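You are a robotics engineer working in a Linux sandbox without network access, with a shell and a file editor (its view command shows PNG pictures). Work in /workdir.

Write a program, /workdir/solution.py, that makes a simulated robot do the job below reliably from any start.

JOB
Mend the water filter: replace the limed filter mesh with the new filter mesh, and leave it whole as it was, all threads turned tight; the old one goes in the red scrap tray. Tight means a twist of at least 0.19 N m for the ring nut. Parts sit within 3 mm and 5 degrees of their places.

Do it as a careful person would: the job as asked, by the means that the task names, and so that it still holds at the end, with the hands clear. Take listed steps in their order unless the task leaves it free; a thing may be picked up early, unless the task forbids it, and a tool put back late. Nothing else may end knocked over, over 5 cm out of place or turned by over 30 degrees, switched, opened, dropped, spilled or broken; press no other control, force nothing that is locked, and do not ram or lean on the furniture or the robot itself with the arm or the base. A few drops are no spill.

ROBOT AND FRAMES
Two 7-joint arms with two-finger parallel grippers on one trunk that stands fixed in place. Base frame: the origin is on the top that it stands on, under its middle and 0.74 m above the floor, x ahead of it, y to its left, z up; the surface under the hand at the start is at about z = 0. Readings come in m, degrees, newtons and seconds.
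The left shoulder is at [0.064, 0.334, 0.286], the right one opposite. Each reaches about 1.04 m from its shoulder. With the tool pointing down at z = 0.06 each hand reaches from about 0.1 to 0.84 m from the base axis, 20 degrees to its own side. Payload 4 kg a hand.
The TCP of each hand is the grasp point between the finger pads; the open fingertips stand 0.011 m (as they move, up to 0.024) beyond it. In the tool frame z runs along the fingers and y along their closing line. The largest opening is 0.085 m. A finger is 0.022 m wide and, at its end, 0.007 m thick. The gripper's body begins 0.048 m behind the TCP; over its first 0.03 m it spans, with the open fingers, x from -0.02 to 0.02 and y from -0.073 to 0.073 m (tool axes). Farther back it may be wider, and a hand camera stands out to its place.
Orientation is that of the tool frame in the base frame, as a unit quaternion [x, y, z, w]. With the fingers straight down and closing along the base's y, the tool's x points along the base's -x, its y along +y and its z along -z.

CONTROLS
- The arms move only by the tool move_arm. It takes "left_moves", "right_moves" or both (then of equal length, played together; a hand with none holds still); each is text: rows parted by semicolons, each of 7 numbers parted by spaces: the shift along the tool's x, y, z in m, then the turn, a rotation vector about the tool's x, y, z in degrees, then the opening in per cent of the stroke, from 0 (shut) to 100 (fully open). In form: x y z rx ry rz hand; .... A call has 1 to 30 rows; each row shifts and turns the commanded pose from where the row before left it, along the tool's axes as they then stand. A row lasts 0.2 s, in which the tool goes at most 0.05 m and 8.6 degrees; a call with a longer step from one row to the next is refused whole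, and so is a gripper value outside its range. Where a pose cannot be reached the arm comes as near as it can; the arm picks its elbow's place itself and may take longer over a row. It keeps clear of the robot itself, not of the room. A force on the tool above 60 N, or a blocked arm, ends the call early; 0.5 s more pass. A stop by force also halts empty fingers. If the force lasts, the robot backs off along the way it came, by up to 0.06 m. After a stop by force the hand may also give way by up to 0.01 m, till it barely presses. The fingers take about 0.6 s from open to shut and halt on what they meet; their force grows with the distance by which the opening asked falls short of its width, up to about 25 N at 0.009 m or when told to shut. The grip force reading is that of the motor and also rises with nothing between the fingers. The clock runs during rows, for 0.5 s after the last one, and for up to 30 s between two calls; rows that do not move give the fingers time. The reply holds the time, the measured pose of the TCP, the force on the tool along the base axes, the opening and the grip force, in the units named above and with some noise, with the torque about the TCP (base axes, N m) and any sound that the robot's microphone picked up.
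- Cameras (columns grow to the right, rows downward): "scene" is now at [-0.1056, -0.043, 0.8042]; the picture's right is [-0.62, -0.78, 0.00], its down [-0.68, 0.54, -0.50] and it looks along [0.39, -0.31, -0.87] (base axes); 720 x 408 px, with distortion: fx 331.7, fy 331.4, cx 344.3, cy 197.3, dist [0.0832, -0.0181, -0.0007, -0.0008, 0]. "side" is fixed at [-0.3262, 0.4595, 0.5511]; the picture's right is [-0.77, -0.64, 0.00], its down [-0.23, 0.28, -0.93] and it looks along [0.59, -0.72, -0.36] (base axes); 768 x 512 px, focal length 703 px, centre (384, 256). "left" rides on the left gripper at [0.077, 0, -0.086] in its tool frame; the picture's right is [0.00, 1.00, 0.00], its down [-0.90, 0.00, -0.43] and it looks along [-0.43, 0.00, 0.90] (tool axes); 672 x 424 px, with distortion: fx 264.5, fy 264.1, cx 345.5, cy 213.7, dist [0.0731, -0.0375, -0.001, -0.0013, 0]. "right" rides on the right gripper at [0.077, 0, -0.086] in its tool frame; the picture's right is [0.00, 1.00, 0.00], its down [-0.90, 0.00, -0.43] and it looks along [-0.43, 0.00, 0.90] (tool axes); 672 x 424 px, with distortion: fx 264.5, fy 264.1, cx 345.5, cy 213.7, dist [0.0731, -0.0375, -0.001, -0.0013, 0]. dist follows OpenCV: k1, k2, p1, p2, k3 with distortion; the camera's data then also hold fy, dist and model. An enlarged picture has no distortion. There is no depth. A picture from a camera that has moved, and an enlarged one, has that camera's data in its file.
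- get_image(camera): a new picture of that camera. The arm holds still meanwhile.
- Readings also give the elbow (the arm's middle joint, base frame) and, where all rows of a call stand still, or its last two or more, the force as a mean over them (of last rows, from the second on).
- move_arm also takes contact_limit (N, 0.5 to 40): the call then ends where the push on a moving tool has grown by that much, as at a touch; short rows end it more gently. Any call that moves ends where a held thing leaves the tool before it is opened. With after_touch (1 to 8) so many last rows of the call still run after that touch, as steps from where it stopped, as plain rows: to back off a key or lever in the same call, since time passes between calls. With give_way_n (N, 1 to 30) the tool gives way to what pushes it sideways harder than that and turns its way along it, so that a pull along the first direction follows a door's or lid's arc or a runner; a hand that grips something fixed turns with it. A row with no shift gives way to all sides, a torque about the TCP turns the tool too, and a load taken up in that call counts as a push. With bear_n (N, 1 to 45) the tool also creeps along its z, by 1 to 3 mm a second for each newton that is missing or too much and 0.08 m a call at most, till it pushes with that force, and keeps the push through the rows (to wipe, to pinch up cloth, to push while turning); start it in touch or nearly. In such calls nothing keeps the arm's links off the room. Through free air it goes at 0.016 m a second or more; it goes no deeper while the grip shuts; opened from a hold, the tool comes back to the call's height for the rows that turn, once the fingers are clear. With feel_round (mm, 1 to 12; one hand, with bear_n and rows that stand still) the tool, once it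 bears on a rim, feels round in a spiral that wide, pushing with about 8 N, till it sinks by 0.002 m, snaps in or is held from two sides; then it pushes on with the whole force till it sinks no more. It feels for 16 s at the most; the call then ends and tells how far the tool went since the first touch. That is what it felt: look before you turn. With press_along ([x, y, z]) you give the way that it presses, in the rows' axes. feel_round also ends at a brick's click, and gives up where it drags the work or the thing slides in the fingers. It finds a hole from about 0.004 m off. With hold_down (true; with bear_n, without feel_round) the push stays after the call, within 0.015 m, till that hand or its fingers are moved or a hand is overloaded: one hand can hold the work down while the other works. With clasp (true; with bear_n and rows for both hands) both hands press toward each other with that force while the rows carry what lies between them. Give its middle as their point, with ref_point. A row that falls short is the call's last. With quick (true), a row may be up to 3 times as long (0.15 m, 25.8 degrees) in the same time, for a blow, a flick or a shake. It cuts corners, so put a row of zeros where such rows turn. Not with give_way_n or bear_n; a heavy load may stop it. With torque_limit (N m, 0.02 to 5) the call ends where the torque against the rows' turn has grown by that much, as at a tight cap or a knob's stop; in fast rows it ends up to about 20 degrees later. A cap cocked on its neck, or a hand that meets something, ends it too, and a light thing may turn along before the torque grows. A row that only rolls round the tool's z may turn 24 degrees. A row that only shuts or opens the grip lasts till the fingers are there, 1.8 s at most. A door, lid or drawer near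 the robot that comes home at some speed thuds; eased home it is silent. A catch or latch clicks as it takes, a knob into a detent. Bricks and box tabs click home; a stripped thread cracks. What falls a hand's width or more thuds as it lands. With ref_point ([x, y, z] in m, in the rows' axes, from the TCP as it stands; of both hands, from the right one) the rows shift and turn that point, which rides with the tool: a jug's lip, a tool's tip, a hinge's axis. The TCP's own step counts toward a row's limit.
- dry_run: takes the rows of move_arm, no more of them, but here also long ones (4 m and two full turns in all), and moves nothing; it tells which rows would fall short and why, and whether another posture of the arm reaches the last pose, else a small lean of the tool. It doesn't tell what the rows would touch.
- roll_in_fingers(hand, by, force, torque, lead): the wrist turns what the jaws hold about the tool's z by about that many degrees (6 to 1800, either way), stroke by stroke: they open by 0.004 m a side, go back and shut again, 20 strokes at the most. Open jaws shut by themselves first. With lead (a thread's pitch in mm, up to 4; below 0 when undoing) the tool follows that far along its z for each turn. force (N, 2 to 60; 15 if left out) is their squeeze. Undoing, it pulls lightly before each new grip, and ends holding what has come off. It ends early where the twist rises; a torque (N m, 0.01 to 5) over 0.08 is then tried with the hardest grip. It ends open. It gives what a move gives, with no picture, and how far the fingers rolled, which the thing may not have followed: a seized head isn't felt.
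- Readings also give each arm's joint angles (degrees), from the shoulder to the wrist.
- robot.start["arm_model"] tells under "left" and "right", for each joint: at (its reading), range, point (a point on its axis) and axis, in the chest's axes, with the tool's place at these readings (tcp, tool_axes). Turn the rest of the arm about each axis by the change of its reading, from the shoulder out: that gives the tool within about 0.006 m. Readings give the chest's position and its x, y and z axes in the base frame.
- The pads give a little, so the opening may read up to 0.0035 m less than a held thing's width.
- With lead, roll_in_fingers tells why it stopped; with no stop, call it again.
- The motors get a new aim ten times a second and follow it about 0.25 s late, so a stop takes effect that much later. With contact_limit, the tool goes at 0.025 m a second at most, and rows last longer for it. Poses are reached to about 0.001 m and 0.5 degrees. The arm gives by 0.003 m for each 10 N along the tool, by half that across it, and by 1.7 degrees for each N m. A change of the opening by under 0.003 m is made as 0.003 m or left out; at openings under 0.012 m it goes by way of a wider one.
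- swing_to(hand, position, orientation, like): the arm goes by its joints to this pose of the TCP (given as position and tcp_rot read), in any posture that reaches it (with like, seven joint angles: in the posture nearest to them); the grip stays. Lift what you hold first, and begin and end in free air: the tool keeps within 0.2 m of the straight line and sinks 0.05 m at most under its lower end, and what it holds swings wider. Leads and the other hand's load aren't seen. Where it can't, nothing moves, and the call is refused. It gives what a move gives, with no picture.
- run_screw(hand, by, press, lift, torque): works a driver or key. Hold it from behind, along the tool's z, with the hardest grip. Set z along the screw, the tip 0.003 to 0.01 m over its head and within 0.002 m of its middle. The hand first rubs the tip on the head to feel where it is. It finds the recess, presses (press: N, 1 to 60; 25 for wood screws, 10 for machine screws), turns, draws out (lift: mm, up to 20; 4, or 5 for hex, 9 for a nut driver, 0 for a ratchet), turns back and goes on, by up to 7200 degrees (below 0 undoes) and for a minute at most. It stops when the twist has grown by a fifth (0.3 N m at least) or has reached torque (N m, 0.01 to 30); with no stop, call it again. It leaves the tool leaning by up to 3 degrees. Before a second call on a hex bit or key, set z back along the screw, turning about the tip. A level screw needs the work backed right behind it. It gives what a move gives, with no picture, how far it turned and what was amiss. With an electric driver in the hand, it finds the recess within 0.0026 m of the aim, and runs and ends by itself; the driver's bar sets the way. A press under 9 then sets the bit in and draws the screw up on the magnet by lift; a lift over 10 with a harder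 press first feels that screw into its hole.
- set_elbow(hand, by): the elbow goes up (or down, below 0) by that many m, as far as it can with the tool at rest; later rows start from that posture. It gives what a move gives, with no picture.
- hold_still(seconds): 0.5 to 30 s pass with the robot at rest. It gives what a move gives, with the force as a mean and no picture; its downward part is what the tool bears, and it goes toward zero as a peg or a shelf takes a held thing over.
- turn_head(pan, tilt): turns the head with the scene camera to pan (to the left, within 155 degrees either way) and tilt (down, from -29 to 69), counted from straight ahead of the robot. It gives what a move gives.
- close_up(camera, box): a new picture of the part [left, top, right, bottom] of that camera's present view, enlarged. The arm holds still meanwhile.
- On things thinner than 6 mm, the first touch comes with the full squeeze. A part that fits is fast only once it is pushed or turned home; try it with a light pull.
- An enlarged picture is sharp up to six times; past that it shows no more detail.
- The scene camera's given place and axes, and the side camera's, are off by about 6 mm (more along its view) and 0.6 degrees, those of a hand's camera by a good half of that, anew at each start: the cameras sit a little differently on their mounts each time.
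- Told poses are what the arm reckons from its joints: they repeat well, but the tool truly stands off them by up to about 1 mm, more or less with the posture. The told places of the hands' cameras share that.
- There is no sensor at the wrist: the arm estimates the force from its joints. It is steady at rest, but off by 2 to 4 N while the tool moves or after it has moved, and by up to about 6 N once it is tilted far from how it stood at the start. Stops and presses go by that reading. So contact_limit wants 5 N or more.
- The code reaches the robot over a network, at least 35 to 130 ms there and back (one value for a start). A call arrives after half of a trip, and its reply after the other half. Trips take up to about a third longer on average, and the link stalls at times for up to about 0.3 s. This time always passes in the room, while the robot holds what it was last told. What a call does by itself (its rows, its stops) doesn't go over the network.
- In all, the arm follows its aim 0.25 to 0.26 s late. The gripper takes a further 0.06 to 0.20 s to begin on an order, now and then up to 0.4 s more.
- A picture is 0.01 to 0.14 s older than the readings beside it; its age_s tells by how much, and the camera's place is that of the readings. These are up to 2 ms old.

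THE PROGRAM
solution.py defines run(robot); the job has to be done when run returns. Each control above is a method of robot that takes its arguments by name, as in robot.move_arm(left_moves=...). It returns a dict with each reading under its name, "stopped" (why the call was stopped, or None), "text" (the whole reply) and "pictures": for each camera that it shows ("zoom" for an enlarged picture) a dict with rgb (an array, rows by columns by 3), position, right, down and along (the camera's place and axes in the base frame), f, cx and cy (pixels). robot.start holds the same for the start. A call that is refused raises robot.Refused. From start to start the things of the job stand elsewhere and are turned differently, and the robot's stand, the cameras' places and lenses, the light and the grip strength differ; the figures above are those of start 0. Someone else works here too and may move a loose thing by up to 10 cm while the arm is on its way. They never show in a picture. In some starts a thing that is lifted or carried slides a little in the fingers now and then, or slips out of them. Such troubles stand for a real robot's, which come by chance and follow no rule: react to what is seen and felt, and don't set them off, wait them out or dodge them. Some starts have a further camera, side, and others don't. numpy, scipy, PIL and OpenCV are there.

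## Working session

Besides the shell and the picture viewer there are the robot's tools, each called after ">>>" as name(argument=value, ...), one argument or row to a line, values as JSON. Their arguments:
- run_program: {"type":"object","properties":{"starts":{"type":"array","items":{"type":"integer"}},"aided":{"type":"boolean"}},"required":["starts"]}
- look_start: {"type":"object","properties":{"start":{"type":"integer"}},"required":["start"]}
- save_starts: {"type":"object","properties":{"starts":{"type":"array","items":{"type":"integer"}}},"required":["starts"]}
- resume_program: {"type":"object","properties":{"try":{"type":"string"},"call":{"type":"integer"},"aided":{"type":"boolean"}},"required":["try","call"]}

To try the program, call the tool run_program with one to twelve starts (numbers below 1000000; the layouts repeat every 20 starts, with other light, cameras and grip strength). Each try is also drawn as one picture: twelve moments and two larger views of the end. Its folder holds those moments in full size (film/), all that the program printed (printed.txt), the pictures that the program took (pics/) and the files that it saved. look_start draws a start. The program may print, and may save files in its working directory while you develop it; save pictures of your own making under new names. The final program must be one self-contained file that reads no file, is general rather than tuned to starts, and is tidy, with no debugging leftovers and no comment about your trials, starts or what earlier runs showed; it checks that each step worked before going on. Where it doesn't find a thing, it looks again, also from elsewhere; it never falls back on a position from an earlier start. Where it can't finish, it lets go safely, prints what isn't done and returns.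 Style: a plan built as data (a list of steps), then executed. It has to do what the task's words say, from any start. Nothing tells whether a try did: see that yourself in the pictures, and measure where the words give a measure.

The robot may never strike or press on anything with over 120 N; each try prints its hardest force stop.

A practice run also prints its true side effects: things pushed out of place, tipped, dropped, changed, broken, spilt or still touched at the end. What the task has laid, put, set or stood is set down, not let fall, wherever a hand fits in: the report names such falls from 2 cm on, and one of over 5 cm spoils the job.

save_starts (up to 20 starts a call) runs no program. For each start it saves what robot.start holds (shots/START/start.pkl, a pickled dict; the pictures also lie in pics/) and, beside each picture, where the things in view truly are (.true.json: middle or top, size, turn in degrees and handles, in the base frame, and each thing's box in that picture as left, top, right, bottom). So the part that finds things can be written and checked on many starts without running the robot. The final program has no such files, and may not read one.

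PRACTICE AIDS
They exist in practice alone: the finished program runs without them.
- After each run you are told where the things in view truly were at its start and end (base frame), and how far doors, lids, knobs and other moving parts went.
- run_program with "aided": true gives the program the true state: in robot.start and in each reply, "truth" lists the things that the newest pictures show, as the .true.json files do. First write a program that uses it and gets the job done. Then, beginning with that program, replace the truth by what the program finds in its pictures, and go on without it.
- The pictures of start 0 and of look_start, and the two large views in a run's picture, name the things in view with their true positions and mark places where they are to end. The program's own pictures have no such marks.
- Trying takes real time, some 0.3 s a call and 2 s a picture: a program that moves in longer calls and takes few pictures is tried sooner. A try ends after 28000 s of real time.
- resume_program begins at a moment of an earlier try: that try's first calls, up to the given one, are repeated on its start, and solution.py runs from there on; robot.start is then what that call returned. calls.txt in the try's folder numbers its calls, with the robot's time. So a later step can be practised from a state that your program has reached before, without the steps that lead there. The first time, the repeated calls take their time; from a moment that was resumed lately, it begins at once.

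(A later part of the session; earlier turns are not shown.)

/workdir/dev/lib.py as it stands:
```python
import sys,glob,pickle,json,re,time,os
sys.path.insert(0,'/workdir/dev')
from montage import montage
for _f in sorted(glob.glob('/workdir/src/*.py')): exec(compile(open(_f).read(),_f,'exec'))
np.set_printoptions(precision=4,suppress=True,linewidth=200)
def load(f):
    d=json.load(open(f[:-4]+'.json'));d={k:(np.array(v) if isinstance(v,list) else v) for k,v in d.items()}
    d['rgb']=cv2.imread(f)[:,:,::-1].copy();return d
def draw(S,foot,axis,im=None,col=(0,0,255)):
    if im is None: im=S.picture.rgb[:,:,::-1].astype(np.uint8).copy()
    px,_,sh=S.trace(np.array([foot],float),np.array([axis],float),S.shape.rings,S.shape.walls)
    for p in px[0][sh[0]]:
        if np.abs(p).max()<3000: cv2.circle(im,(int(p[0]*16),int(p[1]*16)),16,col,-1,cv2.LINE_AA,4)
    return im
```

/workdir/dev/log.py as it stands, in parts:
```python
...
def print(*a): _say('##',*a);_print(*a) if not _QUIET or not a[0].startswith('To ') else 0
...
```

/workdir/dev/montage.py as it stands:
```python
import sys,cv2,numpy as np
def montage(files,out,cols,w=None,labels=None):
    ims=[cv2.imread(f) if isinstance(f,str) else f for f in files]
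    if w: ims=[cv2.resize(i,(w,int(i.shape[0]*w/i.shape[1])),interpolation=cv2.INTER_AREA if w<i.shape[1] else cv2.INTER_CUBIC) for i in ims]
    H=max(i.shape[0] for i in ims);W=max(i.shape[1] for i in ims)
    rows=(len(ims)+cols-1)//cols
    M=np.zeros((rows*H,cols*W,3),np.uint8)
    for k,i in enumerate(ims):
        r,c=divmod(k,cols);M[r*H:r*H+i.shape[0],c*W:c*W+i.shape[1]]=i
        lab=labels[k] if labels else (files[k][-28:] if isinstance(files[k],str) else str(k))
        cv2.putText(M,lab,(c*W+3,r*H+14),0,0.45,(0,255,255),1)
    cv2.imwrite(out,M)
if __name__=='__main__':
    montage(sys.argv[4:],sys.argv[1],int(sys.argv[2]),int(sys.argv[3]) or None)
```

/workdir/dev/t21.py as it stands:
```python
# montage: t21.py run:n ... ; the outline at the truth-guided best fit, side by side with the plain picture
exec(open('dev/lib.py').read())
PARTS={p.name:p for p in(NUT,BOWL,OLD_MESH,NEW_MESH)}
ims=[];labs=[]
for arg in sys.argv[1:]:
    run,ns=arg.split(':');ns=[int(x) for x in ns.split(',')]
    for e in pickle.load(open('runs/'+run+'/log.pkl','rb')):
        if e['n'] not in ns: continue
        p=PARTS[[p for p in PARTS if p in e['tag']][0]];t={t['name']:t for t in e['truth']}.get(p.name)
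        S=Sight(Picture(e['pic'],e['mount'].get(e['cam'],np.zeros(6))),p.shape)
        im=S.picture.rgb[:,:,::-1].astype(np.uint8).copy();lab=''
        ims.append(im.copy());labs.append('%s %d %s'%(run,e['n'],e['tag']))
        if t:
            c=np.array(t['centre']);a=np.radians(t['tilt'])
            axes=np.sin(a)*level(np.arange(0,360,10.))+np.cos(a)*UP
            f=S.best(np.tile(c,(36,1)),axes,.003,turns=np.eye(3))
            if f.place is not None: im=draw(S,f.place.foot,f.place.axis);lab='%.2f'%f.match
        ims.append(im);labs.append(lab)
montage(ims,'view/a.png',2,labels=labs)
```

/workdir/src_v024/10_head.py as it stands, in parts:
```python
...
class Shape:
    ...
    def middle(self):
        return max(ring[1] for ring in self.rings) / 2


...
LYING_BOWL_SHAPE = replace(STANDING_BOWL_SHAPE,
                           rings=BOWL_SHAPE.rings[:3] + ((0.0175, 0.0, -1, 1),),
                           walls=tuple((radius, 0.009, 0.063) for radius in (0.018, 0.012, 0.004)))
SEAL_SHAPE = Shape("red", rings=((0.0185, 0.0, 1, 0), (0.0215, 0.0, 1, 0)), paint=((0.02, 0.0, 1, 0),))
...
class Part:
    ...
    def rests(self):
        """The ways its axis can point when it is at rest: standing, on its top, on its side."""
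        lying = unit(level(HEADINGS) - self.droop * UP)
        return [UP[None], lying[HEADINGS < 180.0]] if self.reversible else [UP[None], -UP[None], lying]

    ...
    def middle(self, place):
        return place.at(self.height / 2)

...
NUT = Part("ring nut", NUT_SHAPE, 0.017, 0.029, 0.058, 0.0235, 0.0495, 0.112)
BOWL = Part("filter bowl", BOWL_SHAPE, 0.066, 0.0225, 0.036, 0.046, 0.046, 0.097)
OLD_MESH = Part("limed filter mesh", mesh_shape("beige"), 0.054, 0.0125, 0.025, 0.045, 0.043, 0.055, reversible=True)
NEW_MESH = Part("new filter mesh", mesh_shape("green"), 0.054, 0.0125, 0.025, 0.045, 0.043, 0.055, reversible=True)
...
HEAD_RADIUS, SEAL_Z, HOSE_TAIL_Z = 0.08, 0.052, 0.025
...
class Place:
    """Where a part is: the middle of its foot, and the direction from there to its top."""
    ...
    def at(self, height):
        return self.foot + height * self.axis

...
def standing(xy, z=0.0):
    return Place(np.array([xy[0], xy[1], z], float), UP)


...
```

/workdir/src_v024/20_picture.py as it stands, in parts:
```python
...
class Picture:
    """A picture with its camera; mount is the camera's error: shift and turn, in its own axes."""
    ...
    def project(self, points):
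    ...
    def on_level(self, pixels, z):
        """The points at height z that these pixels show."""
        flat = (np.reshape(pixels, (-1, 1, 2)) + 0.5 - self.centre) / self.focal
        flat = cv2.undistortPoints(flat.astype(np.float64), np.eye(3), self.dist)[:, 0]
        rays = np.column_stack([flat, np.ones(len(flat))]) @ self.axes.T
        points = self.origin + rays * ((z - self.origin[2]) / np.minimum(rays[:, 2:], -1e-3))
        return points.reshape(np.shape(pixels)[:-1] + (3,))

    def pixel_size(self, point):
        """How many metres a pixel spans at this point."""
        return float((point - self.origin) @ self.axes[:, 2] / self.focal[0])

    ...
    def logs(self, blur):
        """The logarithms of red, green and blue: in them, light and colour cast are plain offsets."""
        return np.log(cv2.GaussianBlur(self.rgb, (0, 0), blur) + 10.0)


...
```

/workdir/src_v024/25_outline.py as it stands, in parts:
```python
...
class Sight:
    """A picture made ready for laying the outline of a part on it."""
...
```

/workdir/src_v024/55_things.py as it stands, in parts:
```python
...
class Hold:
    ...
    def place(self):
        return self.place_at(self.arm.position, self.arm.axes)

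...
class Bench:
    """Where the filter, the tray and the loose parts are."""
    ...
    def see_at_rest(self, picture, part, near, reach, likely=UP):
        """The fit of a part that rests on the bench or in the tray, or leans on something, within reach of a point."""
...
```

```bash
cd /workdir && for d in runs/*; do if [ ! -s $d/printed.txt ]; then echo $d $(tail -n1 $d/calls.txt); fi; done; ls -la --time-style=full-iso runs/024_start62/pics runs/024_start62/film | head -40; for s in 45 60 61 62 63 64 65 66 67 68 69 71; do stat -c '%n %y' runs/024_start$s/solution.py runs/024_start$s/film | cut -c1-60 | tr '\n' ' '; echo; done
```

```text
runs/024_start62 33 150.7 s roll_in_fingers
runs/024_start62/film:
total 2720
drwxr-xr-x 2 agent agent   4096 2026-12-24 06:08:32.250313899 +0000 .
drwxr-xr-x 4 agent agent   4096 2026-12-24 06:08:32.538313910 +0000 ..
-rw-r--r-- 1 agent agent 236929 1970-01-01 00:00:00.000000000 +0000 00_0s.png
-rw-r--r-- 1 agent agent 225278 1970-01-01 00:00:00.000000000 +0000 01_8s.png
-rw-r--r-- 1 agent agent 243884 1970-01-01 00:00:00.000000000 +0000 02_17s.png
-rw-r--r-- 1 agent agent 221065 1970-01-01 00:00:00.000000000 +0000 03_26s.png
-rw-r--r-- 1 agent agent 221711 1970-01-01 00:00:00.000000000 +0000 04_33s.png
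-rw-r--r-- 1 agent agent 228864 1970-01-01 00:00:00.000000000 +0000 05_43s.png
-rw-r--r-- 1 agent agent 227833 1970-01-01 00:00:00.000000000 +0000 06_57s.png
-rw-r--r-- 1 agent agent 228257 1970-01-01 00:00:00.000000000 +0000 07_64s.png
-rw-r--r-- 1 agent agent 227998 1970-01-01 00:00:00.000000000 +0000 08_73s.png
-rw-r--r-- 1 agent agent 227585 1970-01-01 00:00:00.000000000 +0000 09_79s.png
-rw-r--r-- 1 agent agent 229790 1970-01-01 00:00:00.000000000 +0000 10_151s.png
-rw-r--r-- 1 agent agent 240293 1970-01-01 00:00:00.000000000 +0000 11_151s.png

runs/024_start62/pics:
total 4268
drwxr-xr-x 2 agent agent   4096 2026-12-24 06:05:11.582083017 +0000 .
drwxr-xr-x 4 agent agent   4096 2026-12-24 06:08:32.538313910 +0000 ..
-rw-r--r-- 1 agent agent    272 1970-01-01 00:00:00.000000000 +0000 000_left.json
-rw-r--r-- 1 agent agent 357345 1970-01-01 00:00:00.000000000 +0000 000_left.png
-rw-r--r-- 1 agent agent    273 1970-01-01 00:00:00.000000000 +0000 000_right.json
-rw-r--r-- 1 agent agent 386397 1970-01-01 00:00:00.000000000 +0000 000_right.png
-rw-r--r-- 1 agent agent    280 1970-01-01 00:00:00.000000000 +0000 000_scene.json
-rw-r--r-- 1 agent agent 384936 1970-01-01 00:00:00.000000000 +0000 000_scene.png
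-rw-r--r-- 1 agent agent    197 1970-01-01 00:00:00.000000000 +0000 000_side.json
-rw-r--r-- 1 agent agent 657814 1970-01-01 00:00:00.000000000 +0000 000_side.png
-rw-r--r-- 1 agent agent    278 1970-01-01 00:00:00.000000000 +0000 008_scene.json
-rw-r--r-- 1 agent agent 381532 1970-01-01 00:00:00.000000000 +0000 008_scene.png
-rw-r--r-- 1 agent agent    201 1970-01-01 00:00:00.000000000 +0000 013_zoom.json
-rw-r--r-- 1 agent agent 339447 1970-01-01 00:00:00.000000000 +0000 013_zoom.png
-rw-r--r-- 1 agent agent    202 1970-01-01 00:00:00.000000000 +0000 017_zoom.json
-rw-r--r-- 1 agent agent 361022 1970-01-01 00:00:00.000000000 +0000 017_zoom.png
-rw-r--r-- 1 agent agent    203 1970-01-01 00:00:00.000000000 +0000 021_zoom.json
-rw-r--r-- 1 agent agent 365259 1970-01-01 00:00:00.000000000 +0000 021_zoom.png
-rw-r--r-- 1 agent agent    199 1970-01-01 00:00:00.000000000 +0000 027_zoom.json
-rw-r--r-- 1 agent agent 357182 1970-01-01 00:00:00.000000000 +0000 027_zoom.png
-rw-r--r-- 1 agent agent    201 1970-01-01 00:00:00.000000000 +0000 031_zoom.json
runs/024_start45/solution.py 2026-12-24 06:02:14.160986802 + runs/024_start45/film 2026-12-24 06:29:02.530358865 +0000 
runs/024_start60/solution.py 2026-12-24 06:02:57.131425921 + runs/024_start60/film 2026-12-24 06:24:21.558348596 +0000 
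runs/024_start61/solution.py 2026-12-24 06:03:48.369438197 + runs/024_start61/film 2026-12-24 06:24:59.818349994 +0000 
runs/024_start62/solution.py 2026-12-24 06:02:12.698208379 + runs/024_start62/film 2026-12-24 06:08:32.250313899 +0000 
runs/024_start63/solution.py 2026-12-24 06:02:58.498303660 + runs/024_start63/film 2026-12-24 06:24:31.938348975 +0000 
runs/024_start64/solution.py 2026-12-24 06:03:51.194602069 + runs/024_start64/film 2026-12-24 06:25:16.538350605 +0000 
runs/024_start65/solution.py 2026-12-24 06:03:45.254303410 + runs/024_start65/film 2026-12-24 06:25:07.030350258 +0000 
runs/024_start66/solution.py 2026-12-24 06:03:00.414301771 + runs/024_start66/film 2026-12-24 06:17:21.962333260 +0000 
runs/024_start67/solution.py 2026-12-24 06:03:50.079572605 + runs/024_start67/film 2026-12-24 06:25:01.918350071 +0000 
runs/024_start68/solution.py 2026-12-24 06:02:12.072599987 + runs/024_start68/film 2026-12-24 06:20:21.030339805 +0000 
runs/024_start69/solution.py 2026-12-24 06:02:13.461742024 + runs/024_start69/film 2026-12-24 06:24:05.150347996 +0000 
runs/024_start71/solution.py 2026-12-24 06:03:01.223705157 + runs/024_start71/film 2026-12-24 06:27:45.798356061 +0000 
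```

```bash
cd /workdir && python3 - <<'EOF'
import pickle
for e in pickle.load(open('runs/024_start45/log.pkl','rb')):
    if 60<e['n']<105: print(e['n'],e['cam'],e['tag'],[ (t['centre'],t['tilt']) for t in e['truth'] if 'bowl' in t['name']])
EOF
sed -n '78,95p' runs/024_start66/calls.txt
```

```text
70 scene search filter bowl [([0.382, -0.224, 0.02], 95)]
74 left search filter bowl [([0.382, -0.224, 0.02], 95)]
77 left search filter bowl [([0.382, -0.224, 0.02], 95)]
80 left search filter bowl [([0.382, -0.224, 0.02], 95)]
83 left search filter bowl [([0.382, -0.224, 0.02], 95)]
86 left search filter bowl [([0.382, -0.224, 0.02], 95)]
89 left search filter bowl [([0.382, -0.224, 0.02], 95)]
92 left search filter bowl [([0.382, -0.224, 0.02], 95)]
99 right look_at filter bowl [([0.382, -0.224, 0.02], 95)]
103 right look_at filter bowl [([0.382, -0.224, 0.02], 95)]
78 283.1 s move_arm
79 284.6 s move_arm
80 284.8 s close_up
81 289.4 s move_arm
82 290.3 s dry_run
83 294.3 s move_arm
84 295.9 s set_elbow
85 296.2 s close_up
86 299.3 s move_arm
87 302.0 s move_arm
88 303.6 s move_arm
89 305.5 s move_arm
90 307.1 s close_up
91 313.6 s dry_run
92 319.7 s move_arm
93 323.4 s swing_to
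```

```bash
cd /workdir && python3 dev/t21.py 024_start45:74,77,80,83,86,92 && python3 -c "
import cv2;im=cv2.imread('view/a.png');print(im.shape)"
```

```text
(2532, 1344, 3)
```

View /workdir/view/a.png

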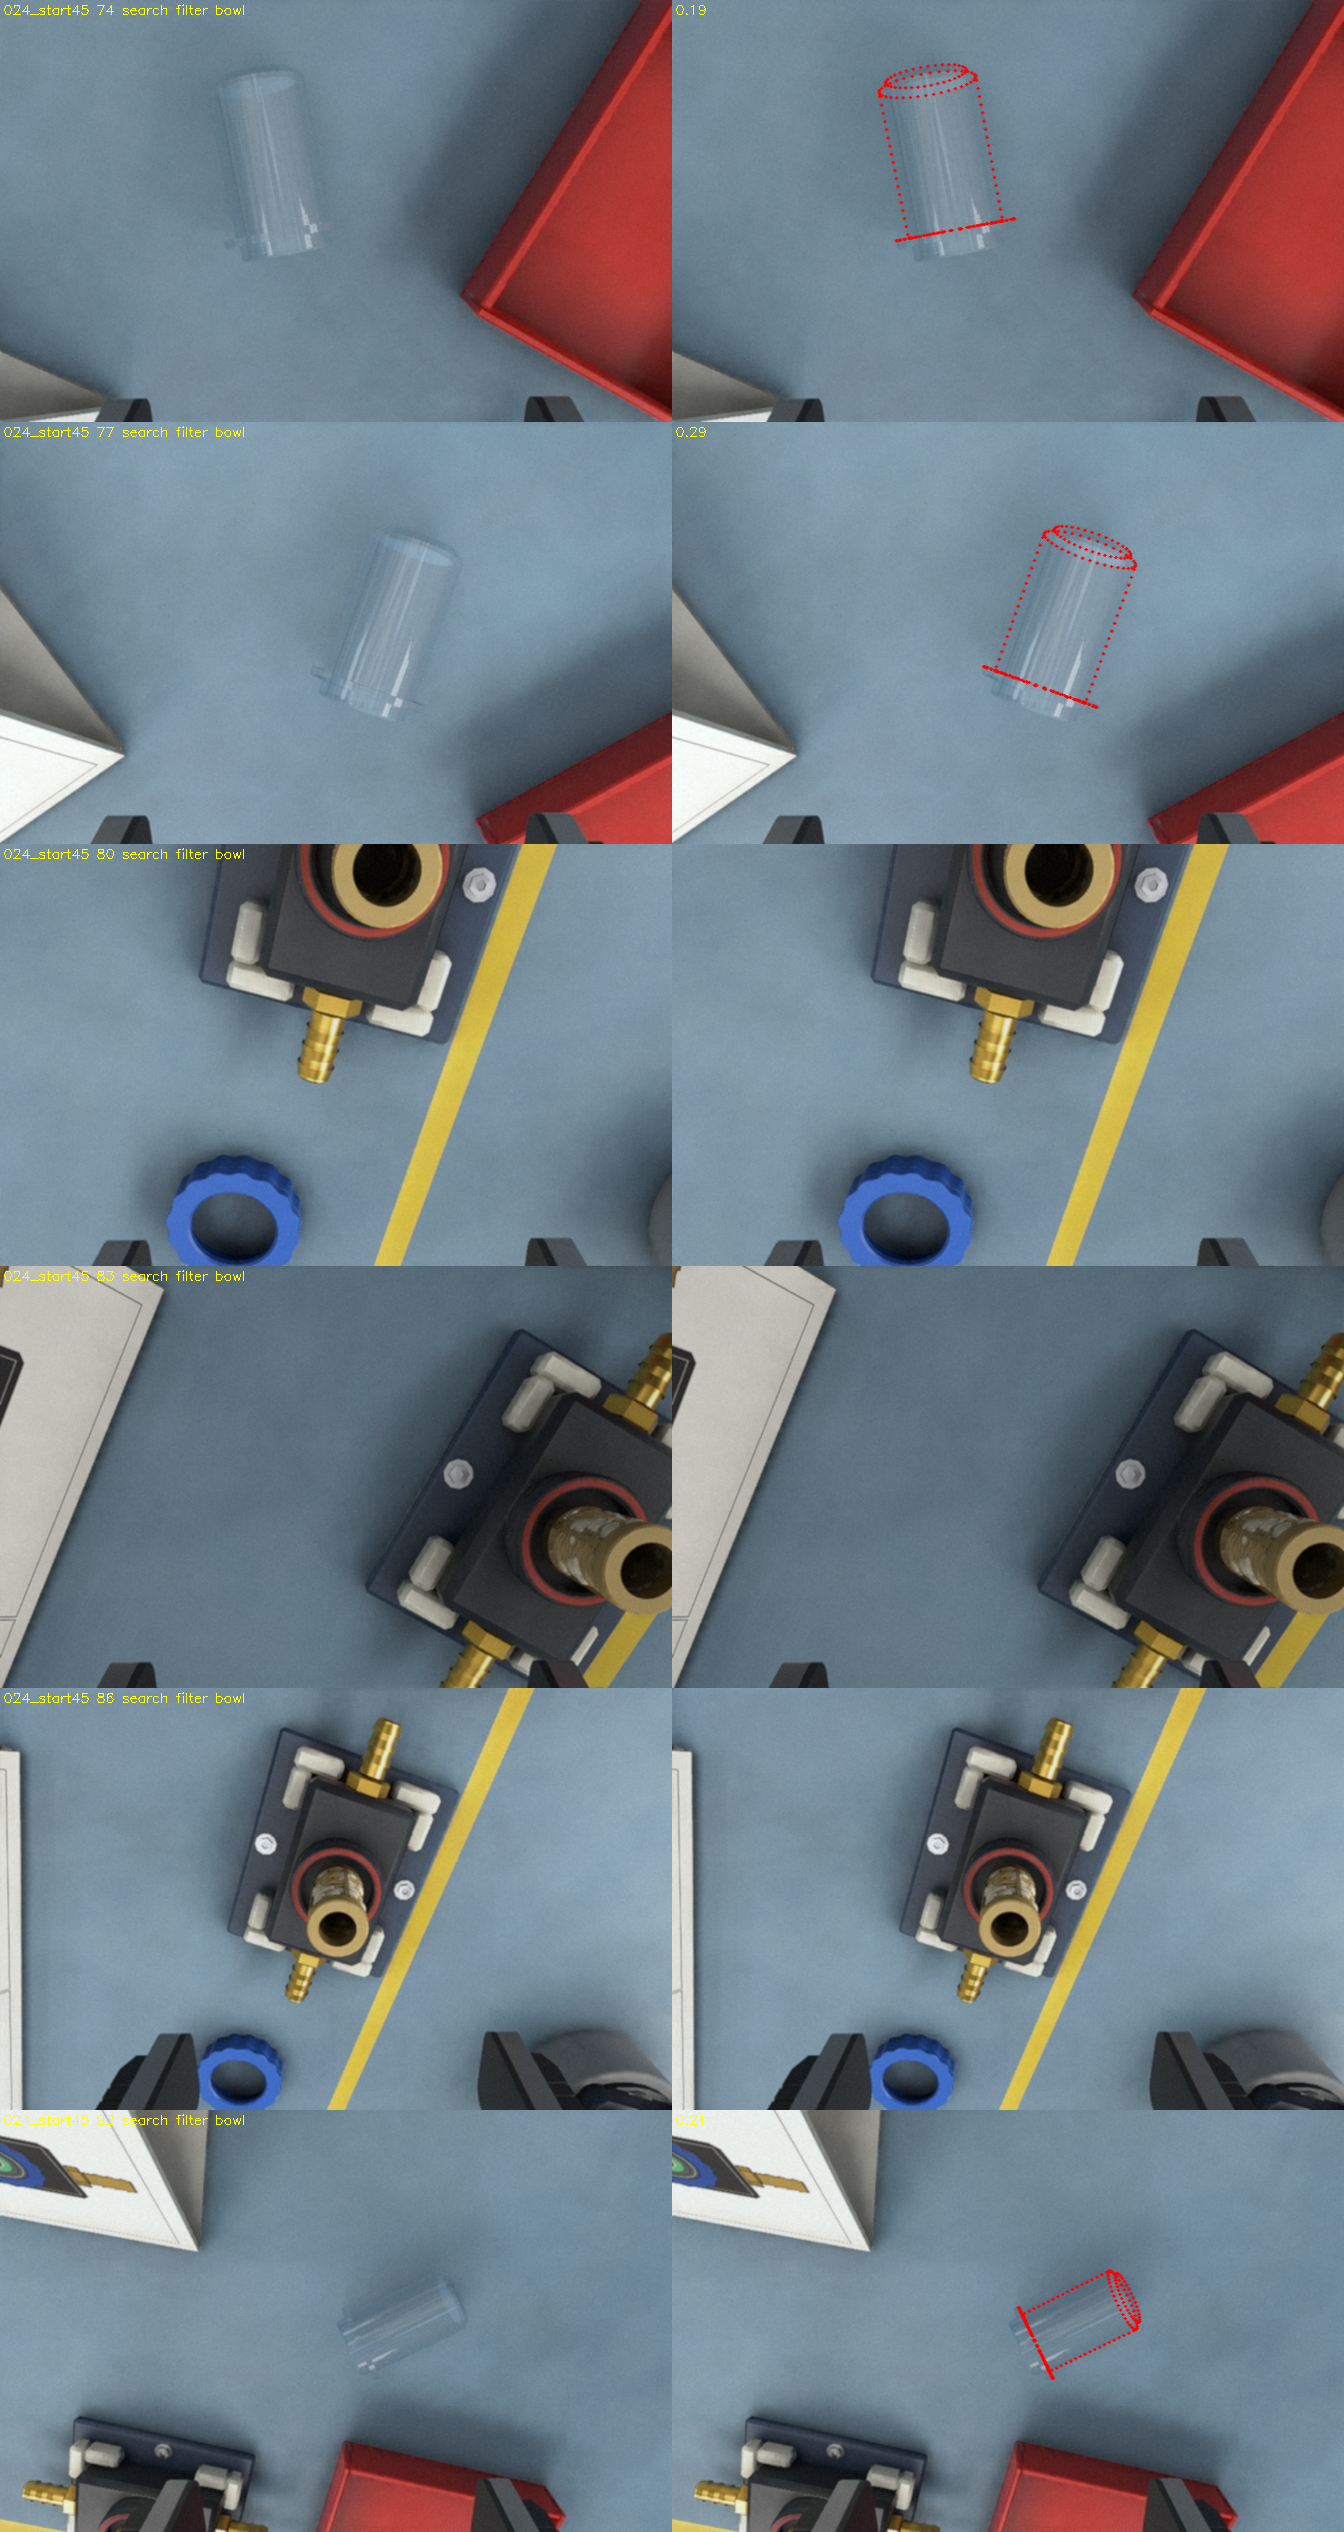

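```bash
cd /workdir && cat dev/mkset.py dev/t22.py; ls -la dev/set.pkl
```

```text
exec(open('dev/lib.py').read())
PARTS={p.name:p for p in(NUT,BOWL,OLD_MESH,NEW_MESH)}
out=[]
for run in sorted(glob.glob('runs/02*')):
    seen={}
    for e in pickle.load(open(run+'/log.pkl','rb')):
        for t in e['truth'] or []: seen[t['name']]=t
        if not e['tag'].startswith(('search','look_at')) or e['cam']=='scene' or not e['bench']: continue
        p=PARTS[[p for p in PARTS if p in e['tag']][0]]
        P=Picture(e['pic'],e['mount'][e['cam']]);t={t['name']:t for t in e['truth']}.get(p.name)
        mid=P.on_level(P.size/2,0.02)
        inview=t is not None and np.all(np.abs(P.project(np.array(t['centre']))-P.size/2)<P.size/2-50)
        if inview and t['centre'][2]>.045: continue
        if inview and t['tilt']<5 and e['tag'].startswith('look') and 0: continue
        if t is not None and not inview and np.linalg.norm(np.array(t['centre'])-mid)<.09: continue
        places={}
        for q in PARTS.values():
            if q.name in e['bench'][2] and q.name in seen and np.linalg.norm(Place(*e['bench'][2][q.name]).at(q.height/2)-seen[q.name]['centre'])<.02: places[q.name]=e['bench'][2][q.name]
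        out.append(dict(run=run[5:],n=e['n'],pic=e['pic'],mount=e['mount'][e['cam']],part=p.name,truth=t if inview else None,mid=mid,filter=e['bench'][0],tray=e['bench'][1],places=places))
pickle.dump(out,open('dev/set.pkl','wb'))
from collections import Counter
print(Counter((o['part'],None if o['truth'] is None else int(round(o['truth']['tilt']/45)*45)) for o in out))
exec(open('dev/lib.py').read())
from multiprocessing import Pool
PARTS={p.name:p for p in(NUT,BOWL,OLD_MESH,NEW_MESH)}
D=pickle.load(open('dev/set.pkl','rb'))
if len(sys.argv)>2: exec(open(sys.argv[2]).read())
cv2.setNumThreads(1)
def one(k):
    o=D[k];p=PARTS[o['part']];b=Bench.__new__(Bench);b.filter=o['filter'];b.tray_block,b.lengthwise=o['tray'];b.tray=np.array(b.tray_block[:2])
    b.places={PARTS[n]:Place(*v) for n,v in o['places'].items()}
    near=o['mid'] if o['truth'] is None else np.array(o['truth']['centre'])+np.random.default_rng(k).normal(0,.008,3)
    t=time.process_time()
    f=b.see_at_rest(Picture(o['pic'],o['mount']),p,near,.04)
    err=None if o['truth'] is None or f.place is None else np.linalg.norm(p.middle(f.place)-o['truth']['centre'])
    return k,float(f.match),err,None if f.place is None else np.degrees(np.arccos(np.clip(f.place.axis[2],-1,1))),time.process_time()-t
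ks=[k for k,o in enumerate(D) if sys.argv[1] in o['part']]
pos=[k for k in ks if D[k]['truth']];neg=[k for k in ks if not D[k]['truth']]
pos=pos[::max(1,len(pos)//28)];neg=neg[::max(1,len(neg)//28)]
with Pool(2) as P: R=P.map(one,pos+neg)
good=[];bad=[]
for k,m,err,tilt,t in R[:len(pos)]:
    T=D[k]['truth']['tilt'];ok=err is not None and err<.007 and (abs(tilt-T)<20 or PARTS[D[k]['part']].reversible and abs(180-tilt-T)<20)
    good.append(round(m,2)) if ok else bad.append((D[k]['run'],D[k]['n'],round(m,2),err and round(err*1e3),tilt and round(tilt),T))
print('good',sorted(good));print('bad',len(bad),bad);print('false',sorted(round(r[1],2) for r in R[len(pos):]),[(D[r[0]]['run'],D[r[0]]['n']) for r in R[len(pos):] if r[1]>.4][:8]);print('cpu',np.mean([r[4] for r in R]))
-rw-r--r-- 1 agent agent 282758392 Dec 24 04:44 dev/set.pkl
```

```bash
cd /workdir && cat > dev/mkbowl.py <<'EOF'
# pictures of searches and looks for the bowl off the filter, with and without it in view
exec(open('dev/lib.py').read())
PARTS={p.name:p for p in(NUT,BOWL,OLD_MESH,NEW_MESH)}
out=[]
for f in sorted(glob.glob('runs/0[12]*/log.pkl')):
    run=f.split('/')[1];seen={}
    if run<'019': continue
    for e in pickle.load(open(f,'rb')):
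        for t in e['truth'] or []: seen[t['name']]=t
        if not e['tag'].startswith(('search','look_at')) or e['cam']=='scene' or not e['bench'] or not isinstance(e['bench'][1],tuple) or len(e['bench'][1])!=2: continue
        if run=='024_start45' and e['n']>125: continue
        p=BOWL
        P=Picture(e['pic'],e['mount'][e['cam']]);t={t['name']:t for t in e['truth']}.get(p.name)
        mid=P.on_level(P.size/2,0.02)
        inview=t is not None and np.all(np.abs(P.project(np.array(t['centre']))-P.size/2)<P.size/2-50)
        if inview and (t['centre'][2]>.045 or 'bowl' not in e['tag']): continue
        if not inview and (not e['tag'].startswith('search') or p.name in seen and np.linalg.norm(np.array(seen[p.name]['centre'])-mid)<.1): continue
        places={}
        for q in PARTS.values():
            if q.name in e['bench'][2] and q.name in seen and np.linalg.norm(Place(*e['bench'][2][q.name]).at(q.height/2)-seen[q.name]['centre'])<.02: places[q.name]=e['bench'][2][q.name]
        if not inview and 'bowl' not in e['tag']: continue
        out.append(dict(run=run,n=e['n'],tag=e['tag'],pic=e['pic'],mount=e['mount'][e['cam']],part=p.name,truth=t if inview else None,mid=mid,filter=e['bench'][0],tray=e['bench'][1],places=places))
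pickle.dump(out,open('dev/bowl.pkl','wb'))
from collections import Counter
print(Counter((None if o['truth'] is None else int(round(o['truth']['tilt']/45)*45)) for o in out))
print(Counter(o['run'] for o in out if o['truth'] and o['truth']['tilt']>45))
EOF
python3 dev/mkbowl.py
```

```text
Counter({None: 139, 0: 88, 90: 70})
Counter({'020_start3': 20, '020_start1': 13, '020_start4': 8, '019_start6': 7, '024_start45': 6, '019_start1': 4, '021_start1': 4, '019_start10': 2, '019_start3': 2, '024_start71': 2, '019_start4': 1, '021_start3': 1})
```

```bash
cd /workdir && cat > dev/t30.py <<'EOF'
import os
os.environ['OMP_NUM_THREADS']=os.environ['OPENBLAS_NUM_THREADS']='1'
exec(open('dev/lib.py').read())
from multiprocessing import Pool
PARTS={p.name:p for p in(NUT,BOWL,OLD_MESH,NEW_MESH)}
D=pickle.load(open('dev/bowl.pkl','rb'));cv2.setNumThreads(1)
lying=[k for k,o in enumerate(D) if o['truth'] and o['truth']['tilt']>45]
lying=[k for i,k in enumerate(lying) if D[k]['run'][:3]>'020' or i%3==0]
stand=[k for k,o in enumerate(D) if o['truth'] and o['truth']['tilt']<45][::6]
neg=[k for k,o in enumerate(D) if not o['truth']][::4]
def one(k):
    o=D[k];p=BOWL;b=Bench.__new__(Bench);b.filter=o['filter'];b.tray_block,b.lengthwise=o['tray'];b.tray=np.array(b.tray_block[:2])
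    b.places={PARTS[n]:Place(*v) for n,v in o['places'].items()}
    near=o['mid'] if o['truth'] is None else np.array(o['truth']['centre'])+np.random.default_rng(k).normal(0,.006,3)
    f=b.see_at_rest(Picture(o['pic'],o['mount']),p,near,.03 if o['truth'] else .05)
    err=None if o['truth'] is None or f.place is None else np.linalg.norm(p.middle(f.place)-o['truth']['centre'])
    return k,float(f.match),err,None if f.place is None else np.degrees(np.arccos(np.clip(f.place.axis[2],-1,1)))
def trial(name):
    global FAINT
    FAINT=.15;t=time.time()
    with Pool(2) as P: R={r[0]:r for r in P.map(one,lying+stand+neg,1)}
    print('==',name,'%.0f s'%(time.time()-t))
    for lab,ks in(('lying',lying),('stand',stand)):
        good=[];bad=[]
        for k in ks:
            _,m,err,tilt=R[k];T=D[k]['truth']['tilt']
            good.append(round(m*100)) if err is not None and err<.007 and abs(tilt-T)<20 else bad.append((D[k]['run'][2:],D[k]['n'],round(m*100),err and round(err*1e3),tilt and round(tilt)))
        print(lab,*sorted(good),'| bad',bad)
    print('false',*sorted(round(R[k][1]*100) for k in neg),[(D[k]['run'][2:],D[k]['n']) for k in neg if R[k][1]>.36],flush=True)
SRC=open('src/25_outline.py').read()
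def variant(*pairs):
    s=SRC
    for a,b in pairs: assert a in s,a;s=s.replace(a,b)
    exec(s,globals())
if __name__=='__main__': exec(open(sys.argv[1]).read())
EOF
cat > /tmp/v.py <<'EOF'
trial('base')
variant(('picture.logs(1.0)','picture.logs(2.0)'));trial('blur 2')
EOF
timeout 570 python3 dev/t30.py /tmp/v.py
```

```text
== base 179 s
lying 19 23 30 32 32 34 36 37 38 38 39 39 40 40 41 41 41 41 42 42 43 43 45 46 47 49 51 51 56 | bad [('1_start1', 179, 40, 13, 94), ('1_start1', 183, 41, 13, 94), ('4_start45', 99, 17, 27, 94)]
stand 52 58 63 63 64 64 67 68 69 69 69 70 72 72 75 | bad []
false 0 0 0 0 0 0 0 0 0 0 0 0 0 0 0 0 0 0 0 0 0 0 17 17 19 21 22 22 22 23 24 24 26 26 27 []
== blur 2 181 s
lying 17 25 28 28 28 29 29 29 30 30 30 31 31 31 31 31 31 32 32 33 33 35 39 40 43 44 45 50 | bad [('1_start1', 179, 30, 13, 94), ('1_start1', 183, 32, 13, 94), ('4_start45', 99, 0, None, None), ('4_start45', 103, 0, None, None)]
stand 40 42 50 51 53 55 55 56 56 56 59 59 62 64 64 | bad []
false 0 0 0 0 0 0 0 0 0 0 0 0 0 0 0 0 0 0 0 0 0 0 0 0 0 0 0 0 0 0 0 0 0 0 0 []
```

```bash
cd /workdir && cat > dev/t31.py <<'EOF'
exec(open('dev/lib.py').read())
D=pickle.load(open('dev/bowl.pkl','rb'));ims=[];labs=[]
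for a in sys.argv[1:]:
    run,n=a.split(':');o=[o for o in D if o['run']==run and o['n']==int(n)][0];P=Picture(o['pic'],o['mount']);S=Sight(P,LYING_BOWL_SHAPE);c=np.array(o['truth']['centre'])
    f=S.on_level(BOWL,c*(1,1,0),.008,BOWL.rests[-1]);px=P.project(c).astype(int);x0,y0=np.clip(px-150,0,P.size-300)
    e=cv2.GaussianBlur(S.edges,(0,0),.7);hsv=np.dstack([(np.arctan2(e[...,1],e[...,0])/np.pi*90)%180,np.full(e.shape[:2],255),np.clip(np.linalg.norm(e,axis=-1)*600,0,255)]).astype(np.uint8)
    im=P.rgb[:,:,::-1];m=np.median(im[y0:y0+300,x0:x0+300],axis=(0,1));im=np.clip((im-m)*4+128,0,255).astype(np.uint8)
    row=[im,draw(S,f.place.foot,f.place.axis,im.copy()),cv2.cvtColor(hsv,cv2.COLOR_HSV2BGR),cv2.cvtColor((S.paint*255).astype(np.uint8),cv2.COLOR_GRAY2BGR)]
    ims.append(np.hstack([r[y0:y0+300,x0:x0+300] for r in row]));print(a,f.match,P.pixel_size(c))
cv2.imwrite('view/a.png',np.vstack(ims))
EOF
python3 dev/t31.py 024_start45:74 024_start45:92 021_start1:179
```

```text
024_start45:74 0.2307839405970385 0.0003722674897251831
024_start45:92 0.3217380271436967 0.0005644022465031073
021_start1:179 0.40020128430401797 0.00028250161022086846
```

View /workdir/view/a.png

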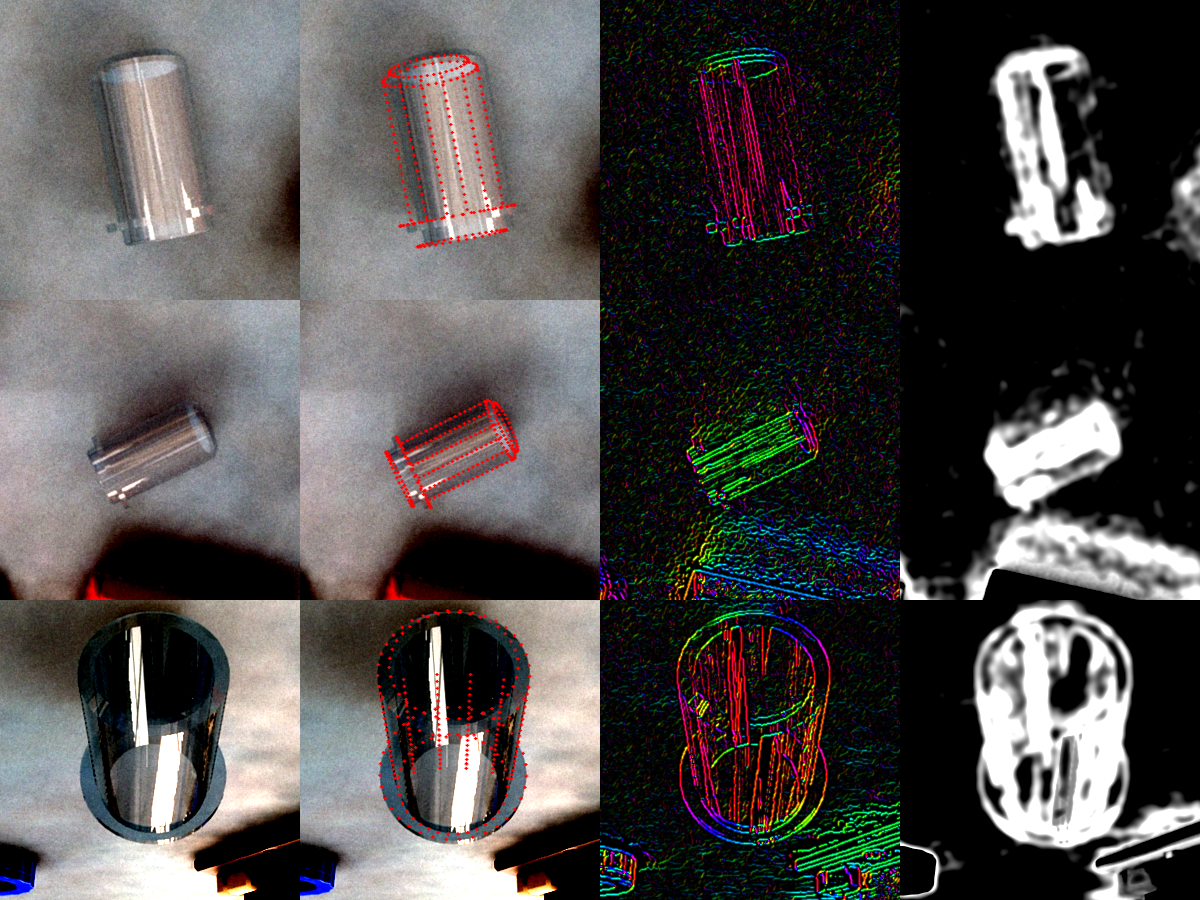

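```bash
cd /workdir && cat > dev/t32.py <<'EOF'
exec(open('dev/lib.py').read())
R={True:[],False:[]}
for f in sorted(glob.glob('runs/02[1-4]*/log.pkl')):
    run=f.split('/')[1]
    for e in pickle.load(open(f,'rb')):
        if not e['tag'].startswith(('search','look_at')) or e['cam']=='scene' or not e['bench'] or run=='024_start45' and e['n']>95: continue
        T={t['name']:np.array(t['centre']) for t in e['truth']};F=e['bench'][0]
        P=Picture(e['pic'],e['mount'][e['cam']])
        if np.linalg.norm(P.project(np.append(F,.07))-P.size/2)>70: continue
        on=lambda n:n in T and np.linalg.norm(T[n][:2]-F)<.006
        if on('ring nut') : continue
        fit=Sight(P,BOWL.shape).fit(standing(F,BOWL.seat),.0015);off=np.linalg.norm((fit.place.foot-standing(F,BOWL.seat).foot)*(1,1,.4))
        seal=Sight(P,SEAL_SHAPE).fit(standing(F,SEAL_Z),0.0015,shifts=np.eye(3)[:2])
        R[bool(on('filter bowl'))].append((round(fit.match*100),round(off*1e3,1),round(seal.match*100),e['tag'][0]))
for k,v in R.items():
    a=np.array([x[:3] for x in v]);print(k,len(v),'bowl',np.percentile(a[:,0],[0,5,50,95,100]),'off',np.percentile(a[:,1],[0,5,50,95,100]),'seal',np.percentile(a[:,2],[0,5,50,95,100]))
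    print([x for x in v if x[3]=='s'])
print('false passes',[x for x in R[False] if x[0]>=36 and x[1]<4])
EOF
python3 dev/t32.py | sed 's/np.float64//g'
```

```text
Traceback (most recent call last):
  File "/workdir/dev/t32.py", line 7, in <module>
    T={t['name']:np.array(t['centre']) for t in e['truth']};F=e['bench'][0]
                          ~^^^^^^^^^^
KeyError: 'centre'
```

```bash
cd /workdir && cat > /tmp/v.py <<'EOF'
A='''        turn *= crest / (np.abs(turn) + (3.0 * np.median(strength)) ** 2 + 1e-9)
        self.edges = np.dstack([turn.real, turn.imag]).astype(np.float32)
'''
def B(k): return '''        weak = turn * crest / (np.abs(turn) + (%s * np.median(strength)) ** 2 + 1e-9)
        turn *= crest / (np.abs(turn) + (3.0 * np.median(strength)) ** 2 + 1e-9)
        self.edges = np.dstack([weak.real, weak.imag]).astype(np.float32)
'''%k
variant((A,B(1.7)));trial('noise 1.7')
variant((A,B(1.7)),('(0, 0), 4.0) / 0.06 - 1.0','(0, 0), 6.0) / 0.04 - 1.5'));trial('noise 1.7, paint wider')
EOF
timeout 570 python3 dev/t30.py /tmp/v.py
```

```text
== noise 1.7 180 s
lying 24 29 36 38 39 39 39 39 41 42 43 43 44 44 44 45 45 45 46 46 46 47 48 49 49 53 54 54 58 | bad [('1_start1', 179, 46, 13, 94), ('1_start1', 183, 46, 13, 94), ('4_start45', 103, 23, 9, 94)]
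stand 59 65 67 69 69 70 71 72 72 73 73 73 75 76 78 | bad []
false 0 0 0 0 0 0 0 0 0 0 0 0 0 0 0 0 0 0 0 0 16 18 18 18 20 22 22 23 24 24 24 24 24 25 25 []
== noise 1.7, paint wider 185 s
lying 24 29 36 38 39 39 39 39 41 42 43 43 44 44 44 45 45 45 46 46 46 47 48 49 49 53 54 54 58 | bad [('1_start1', 179, 46, 13, 94), ('1_start1', 183, 46, 13, 94), ('4_start45', 103, 24, 16, 94)]
stand 59 65 67 69 69 70 71 72 72 73 73 73 75 76 78 | bad []
false 0 0 0 0 0 0 0 0 0 0 0 0 0 0 0 0 0 0 18 19 19 19 20 21 22 23 23 23 24 24 24 26 27 27 33 []
```

```bash
cd /workdir && sed -i "s/for t in e\['truth'\]};F/for t in e['truth'] if 'centre' in t};F/" dev/t32.py && python3 dev/t32.py | sed 's/np.float64//g'; cat > /tmp/v.py <<'EOF'
A='''        turn *= crest / (np.abs(turn) + (3.0 * np.median(strength)) ** 2 + 1e-9)
        self.edges = np.dstack([turn.real, turn.imag]).astype(np.float32)
'''
def B(k): return '''        weak = turn * crest / (np.abs(turn) + (%s * np.median(strength)) ** 2 + 1e-9)
        turn *= crest / (np.abs(turn) + (3.0 * np.median(strength)) ** 2 + 1e-9)
        self.edges = np.dstack([weak.real, weak.imag]).astype(np.float32)
'''%k
variant((A,B(1.0)));trial('noise 1.0')
variant((A,B(1.3)),('np.minimum(painted + 0.4, 1.0)','np.minimum(painted + 0.55, 1.0)'));trial('noise 1.3, paint less')
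EOF
timeout 450 python3 dev/t30.py /tmp/v.py
```

```text
True 76 bowl [51.   52.   57.5  62.75 73.  ] off [0.2   0.375 0.95  1.525 3.5  ] seal [12.   18.   30.   40.25 45.  ]
[]
False 96 bowl [23.   26.75 31.   47.5  53.  ] off [ 0.5   1.1   4.05  8.75 11.9 ] seal [39.  40.  63.5 73.  98. ]
[(49, (6.8), 98, 's'), (37, (6.4), 62, 's'), (39, (7.5), 94, 's'), (36, (7.1), 60, 's')]
false passes [(41, (3.7), 71, 'l'), (46, (1.5), 73, 'l'), (45, (2.7), 73, 'l'), (44, (3.2), 75, 'l'), (44, (1.1), 46, 'l'), (53, (1.1), 71, 'l'), (44, (0.6), 61, 'l'), (42, (3.7), 61, 'l'), (42, (3.0), 69, 'l'), (44, (3.7), 71, 'l'), (47, (3.7), 74, 'l'), (42, (2.4), 64, 'l'), (43, (3.2), 62, 'l'), (43, (3.1), 65, 'l'), (47, (2.6), 68, 'l'), (50, (0.7), 69, 'l'), (42, (2.4), 72, 'l'), (47, (1.1), 65, 'l'), (46, (0.5), 63, 'l'), (46, (0.8), 70, 'l')]
== noise 1.0 172 s
lying 29 34 37 40 41 41 43 43 43 44 45 45 45 46 46 46 46 47 47 47 48 48 49 49 52 55 55 56 59 | bad [('1_start1', 179, 49, 13, 94), ('1_start1', 183, 48, 13, 94), ('4_start45', 103, 27, 9, 94)]
stand 62 68 69 71 72 72 73 73 74 74 74 74 77 77 80 | bad []
false 0 0 0 0 0 0 0 0 0 0 0 0 0 0 0 0 0 0 18 19 19 20 21 21 22 22 23 23 24 25 25 25 26 26 33 []
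== noise 1.3, paint less 171 s
lying 27 32 37 40 40 40 42 42 42 42 44 44 45 45 45 45 46 46 46 46 47 48 48 49 51 55 55 55 59 | bad [('1_start1', 179, 47, 13, 94), ('1_start1', 183, 47, 13, 94), ('4_start45', 103, 27, 9, 94)]
stand 60 66 68 70 71 71 72 73 73 73 73 74 76 77 79 | bad []
false 0 0 0 0 0 0 0 0 0 0 0 0 0 0 0 0 15 21 22 22 23 26 26 27 28 29 29 29 30 30 31 31 33 35 40 [('0_start1', 579)]
```

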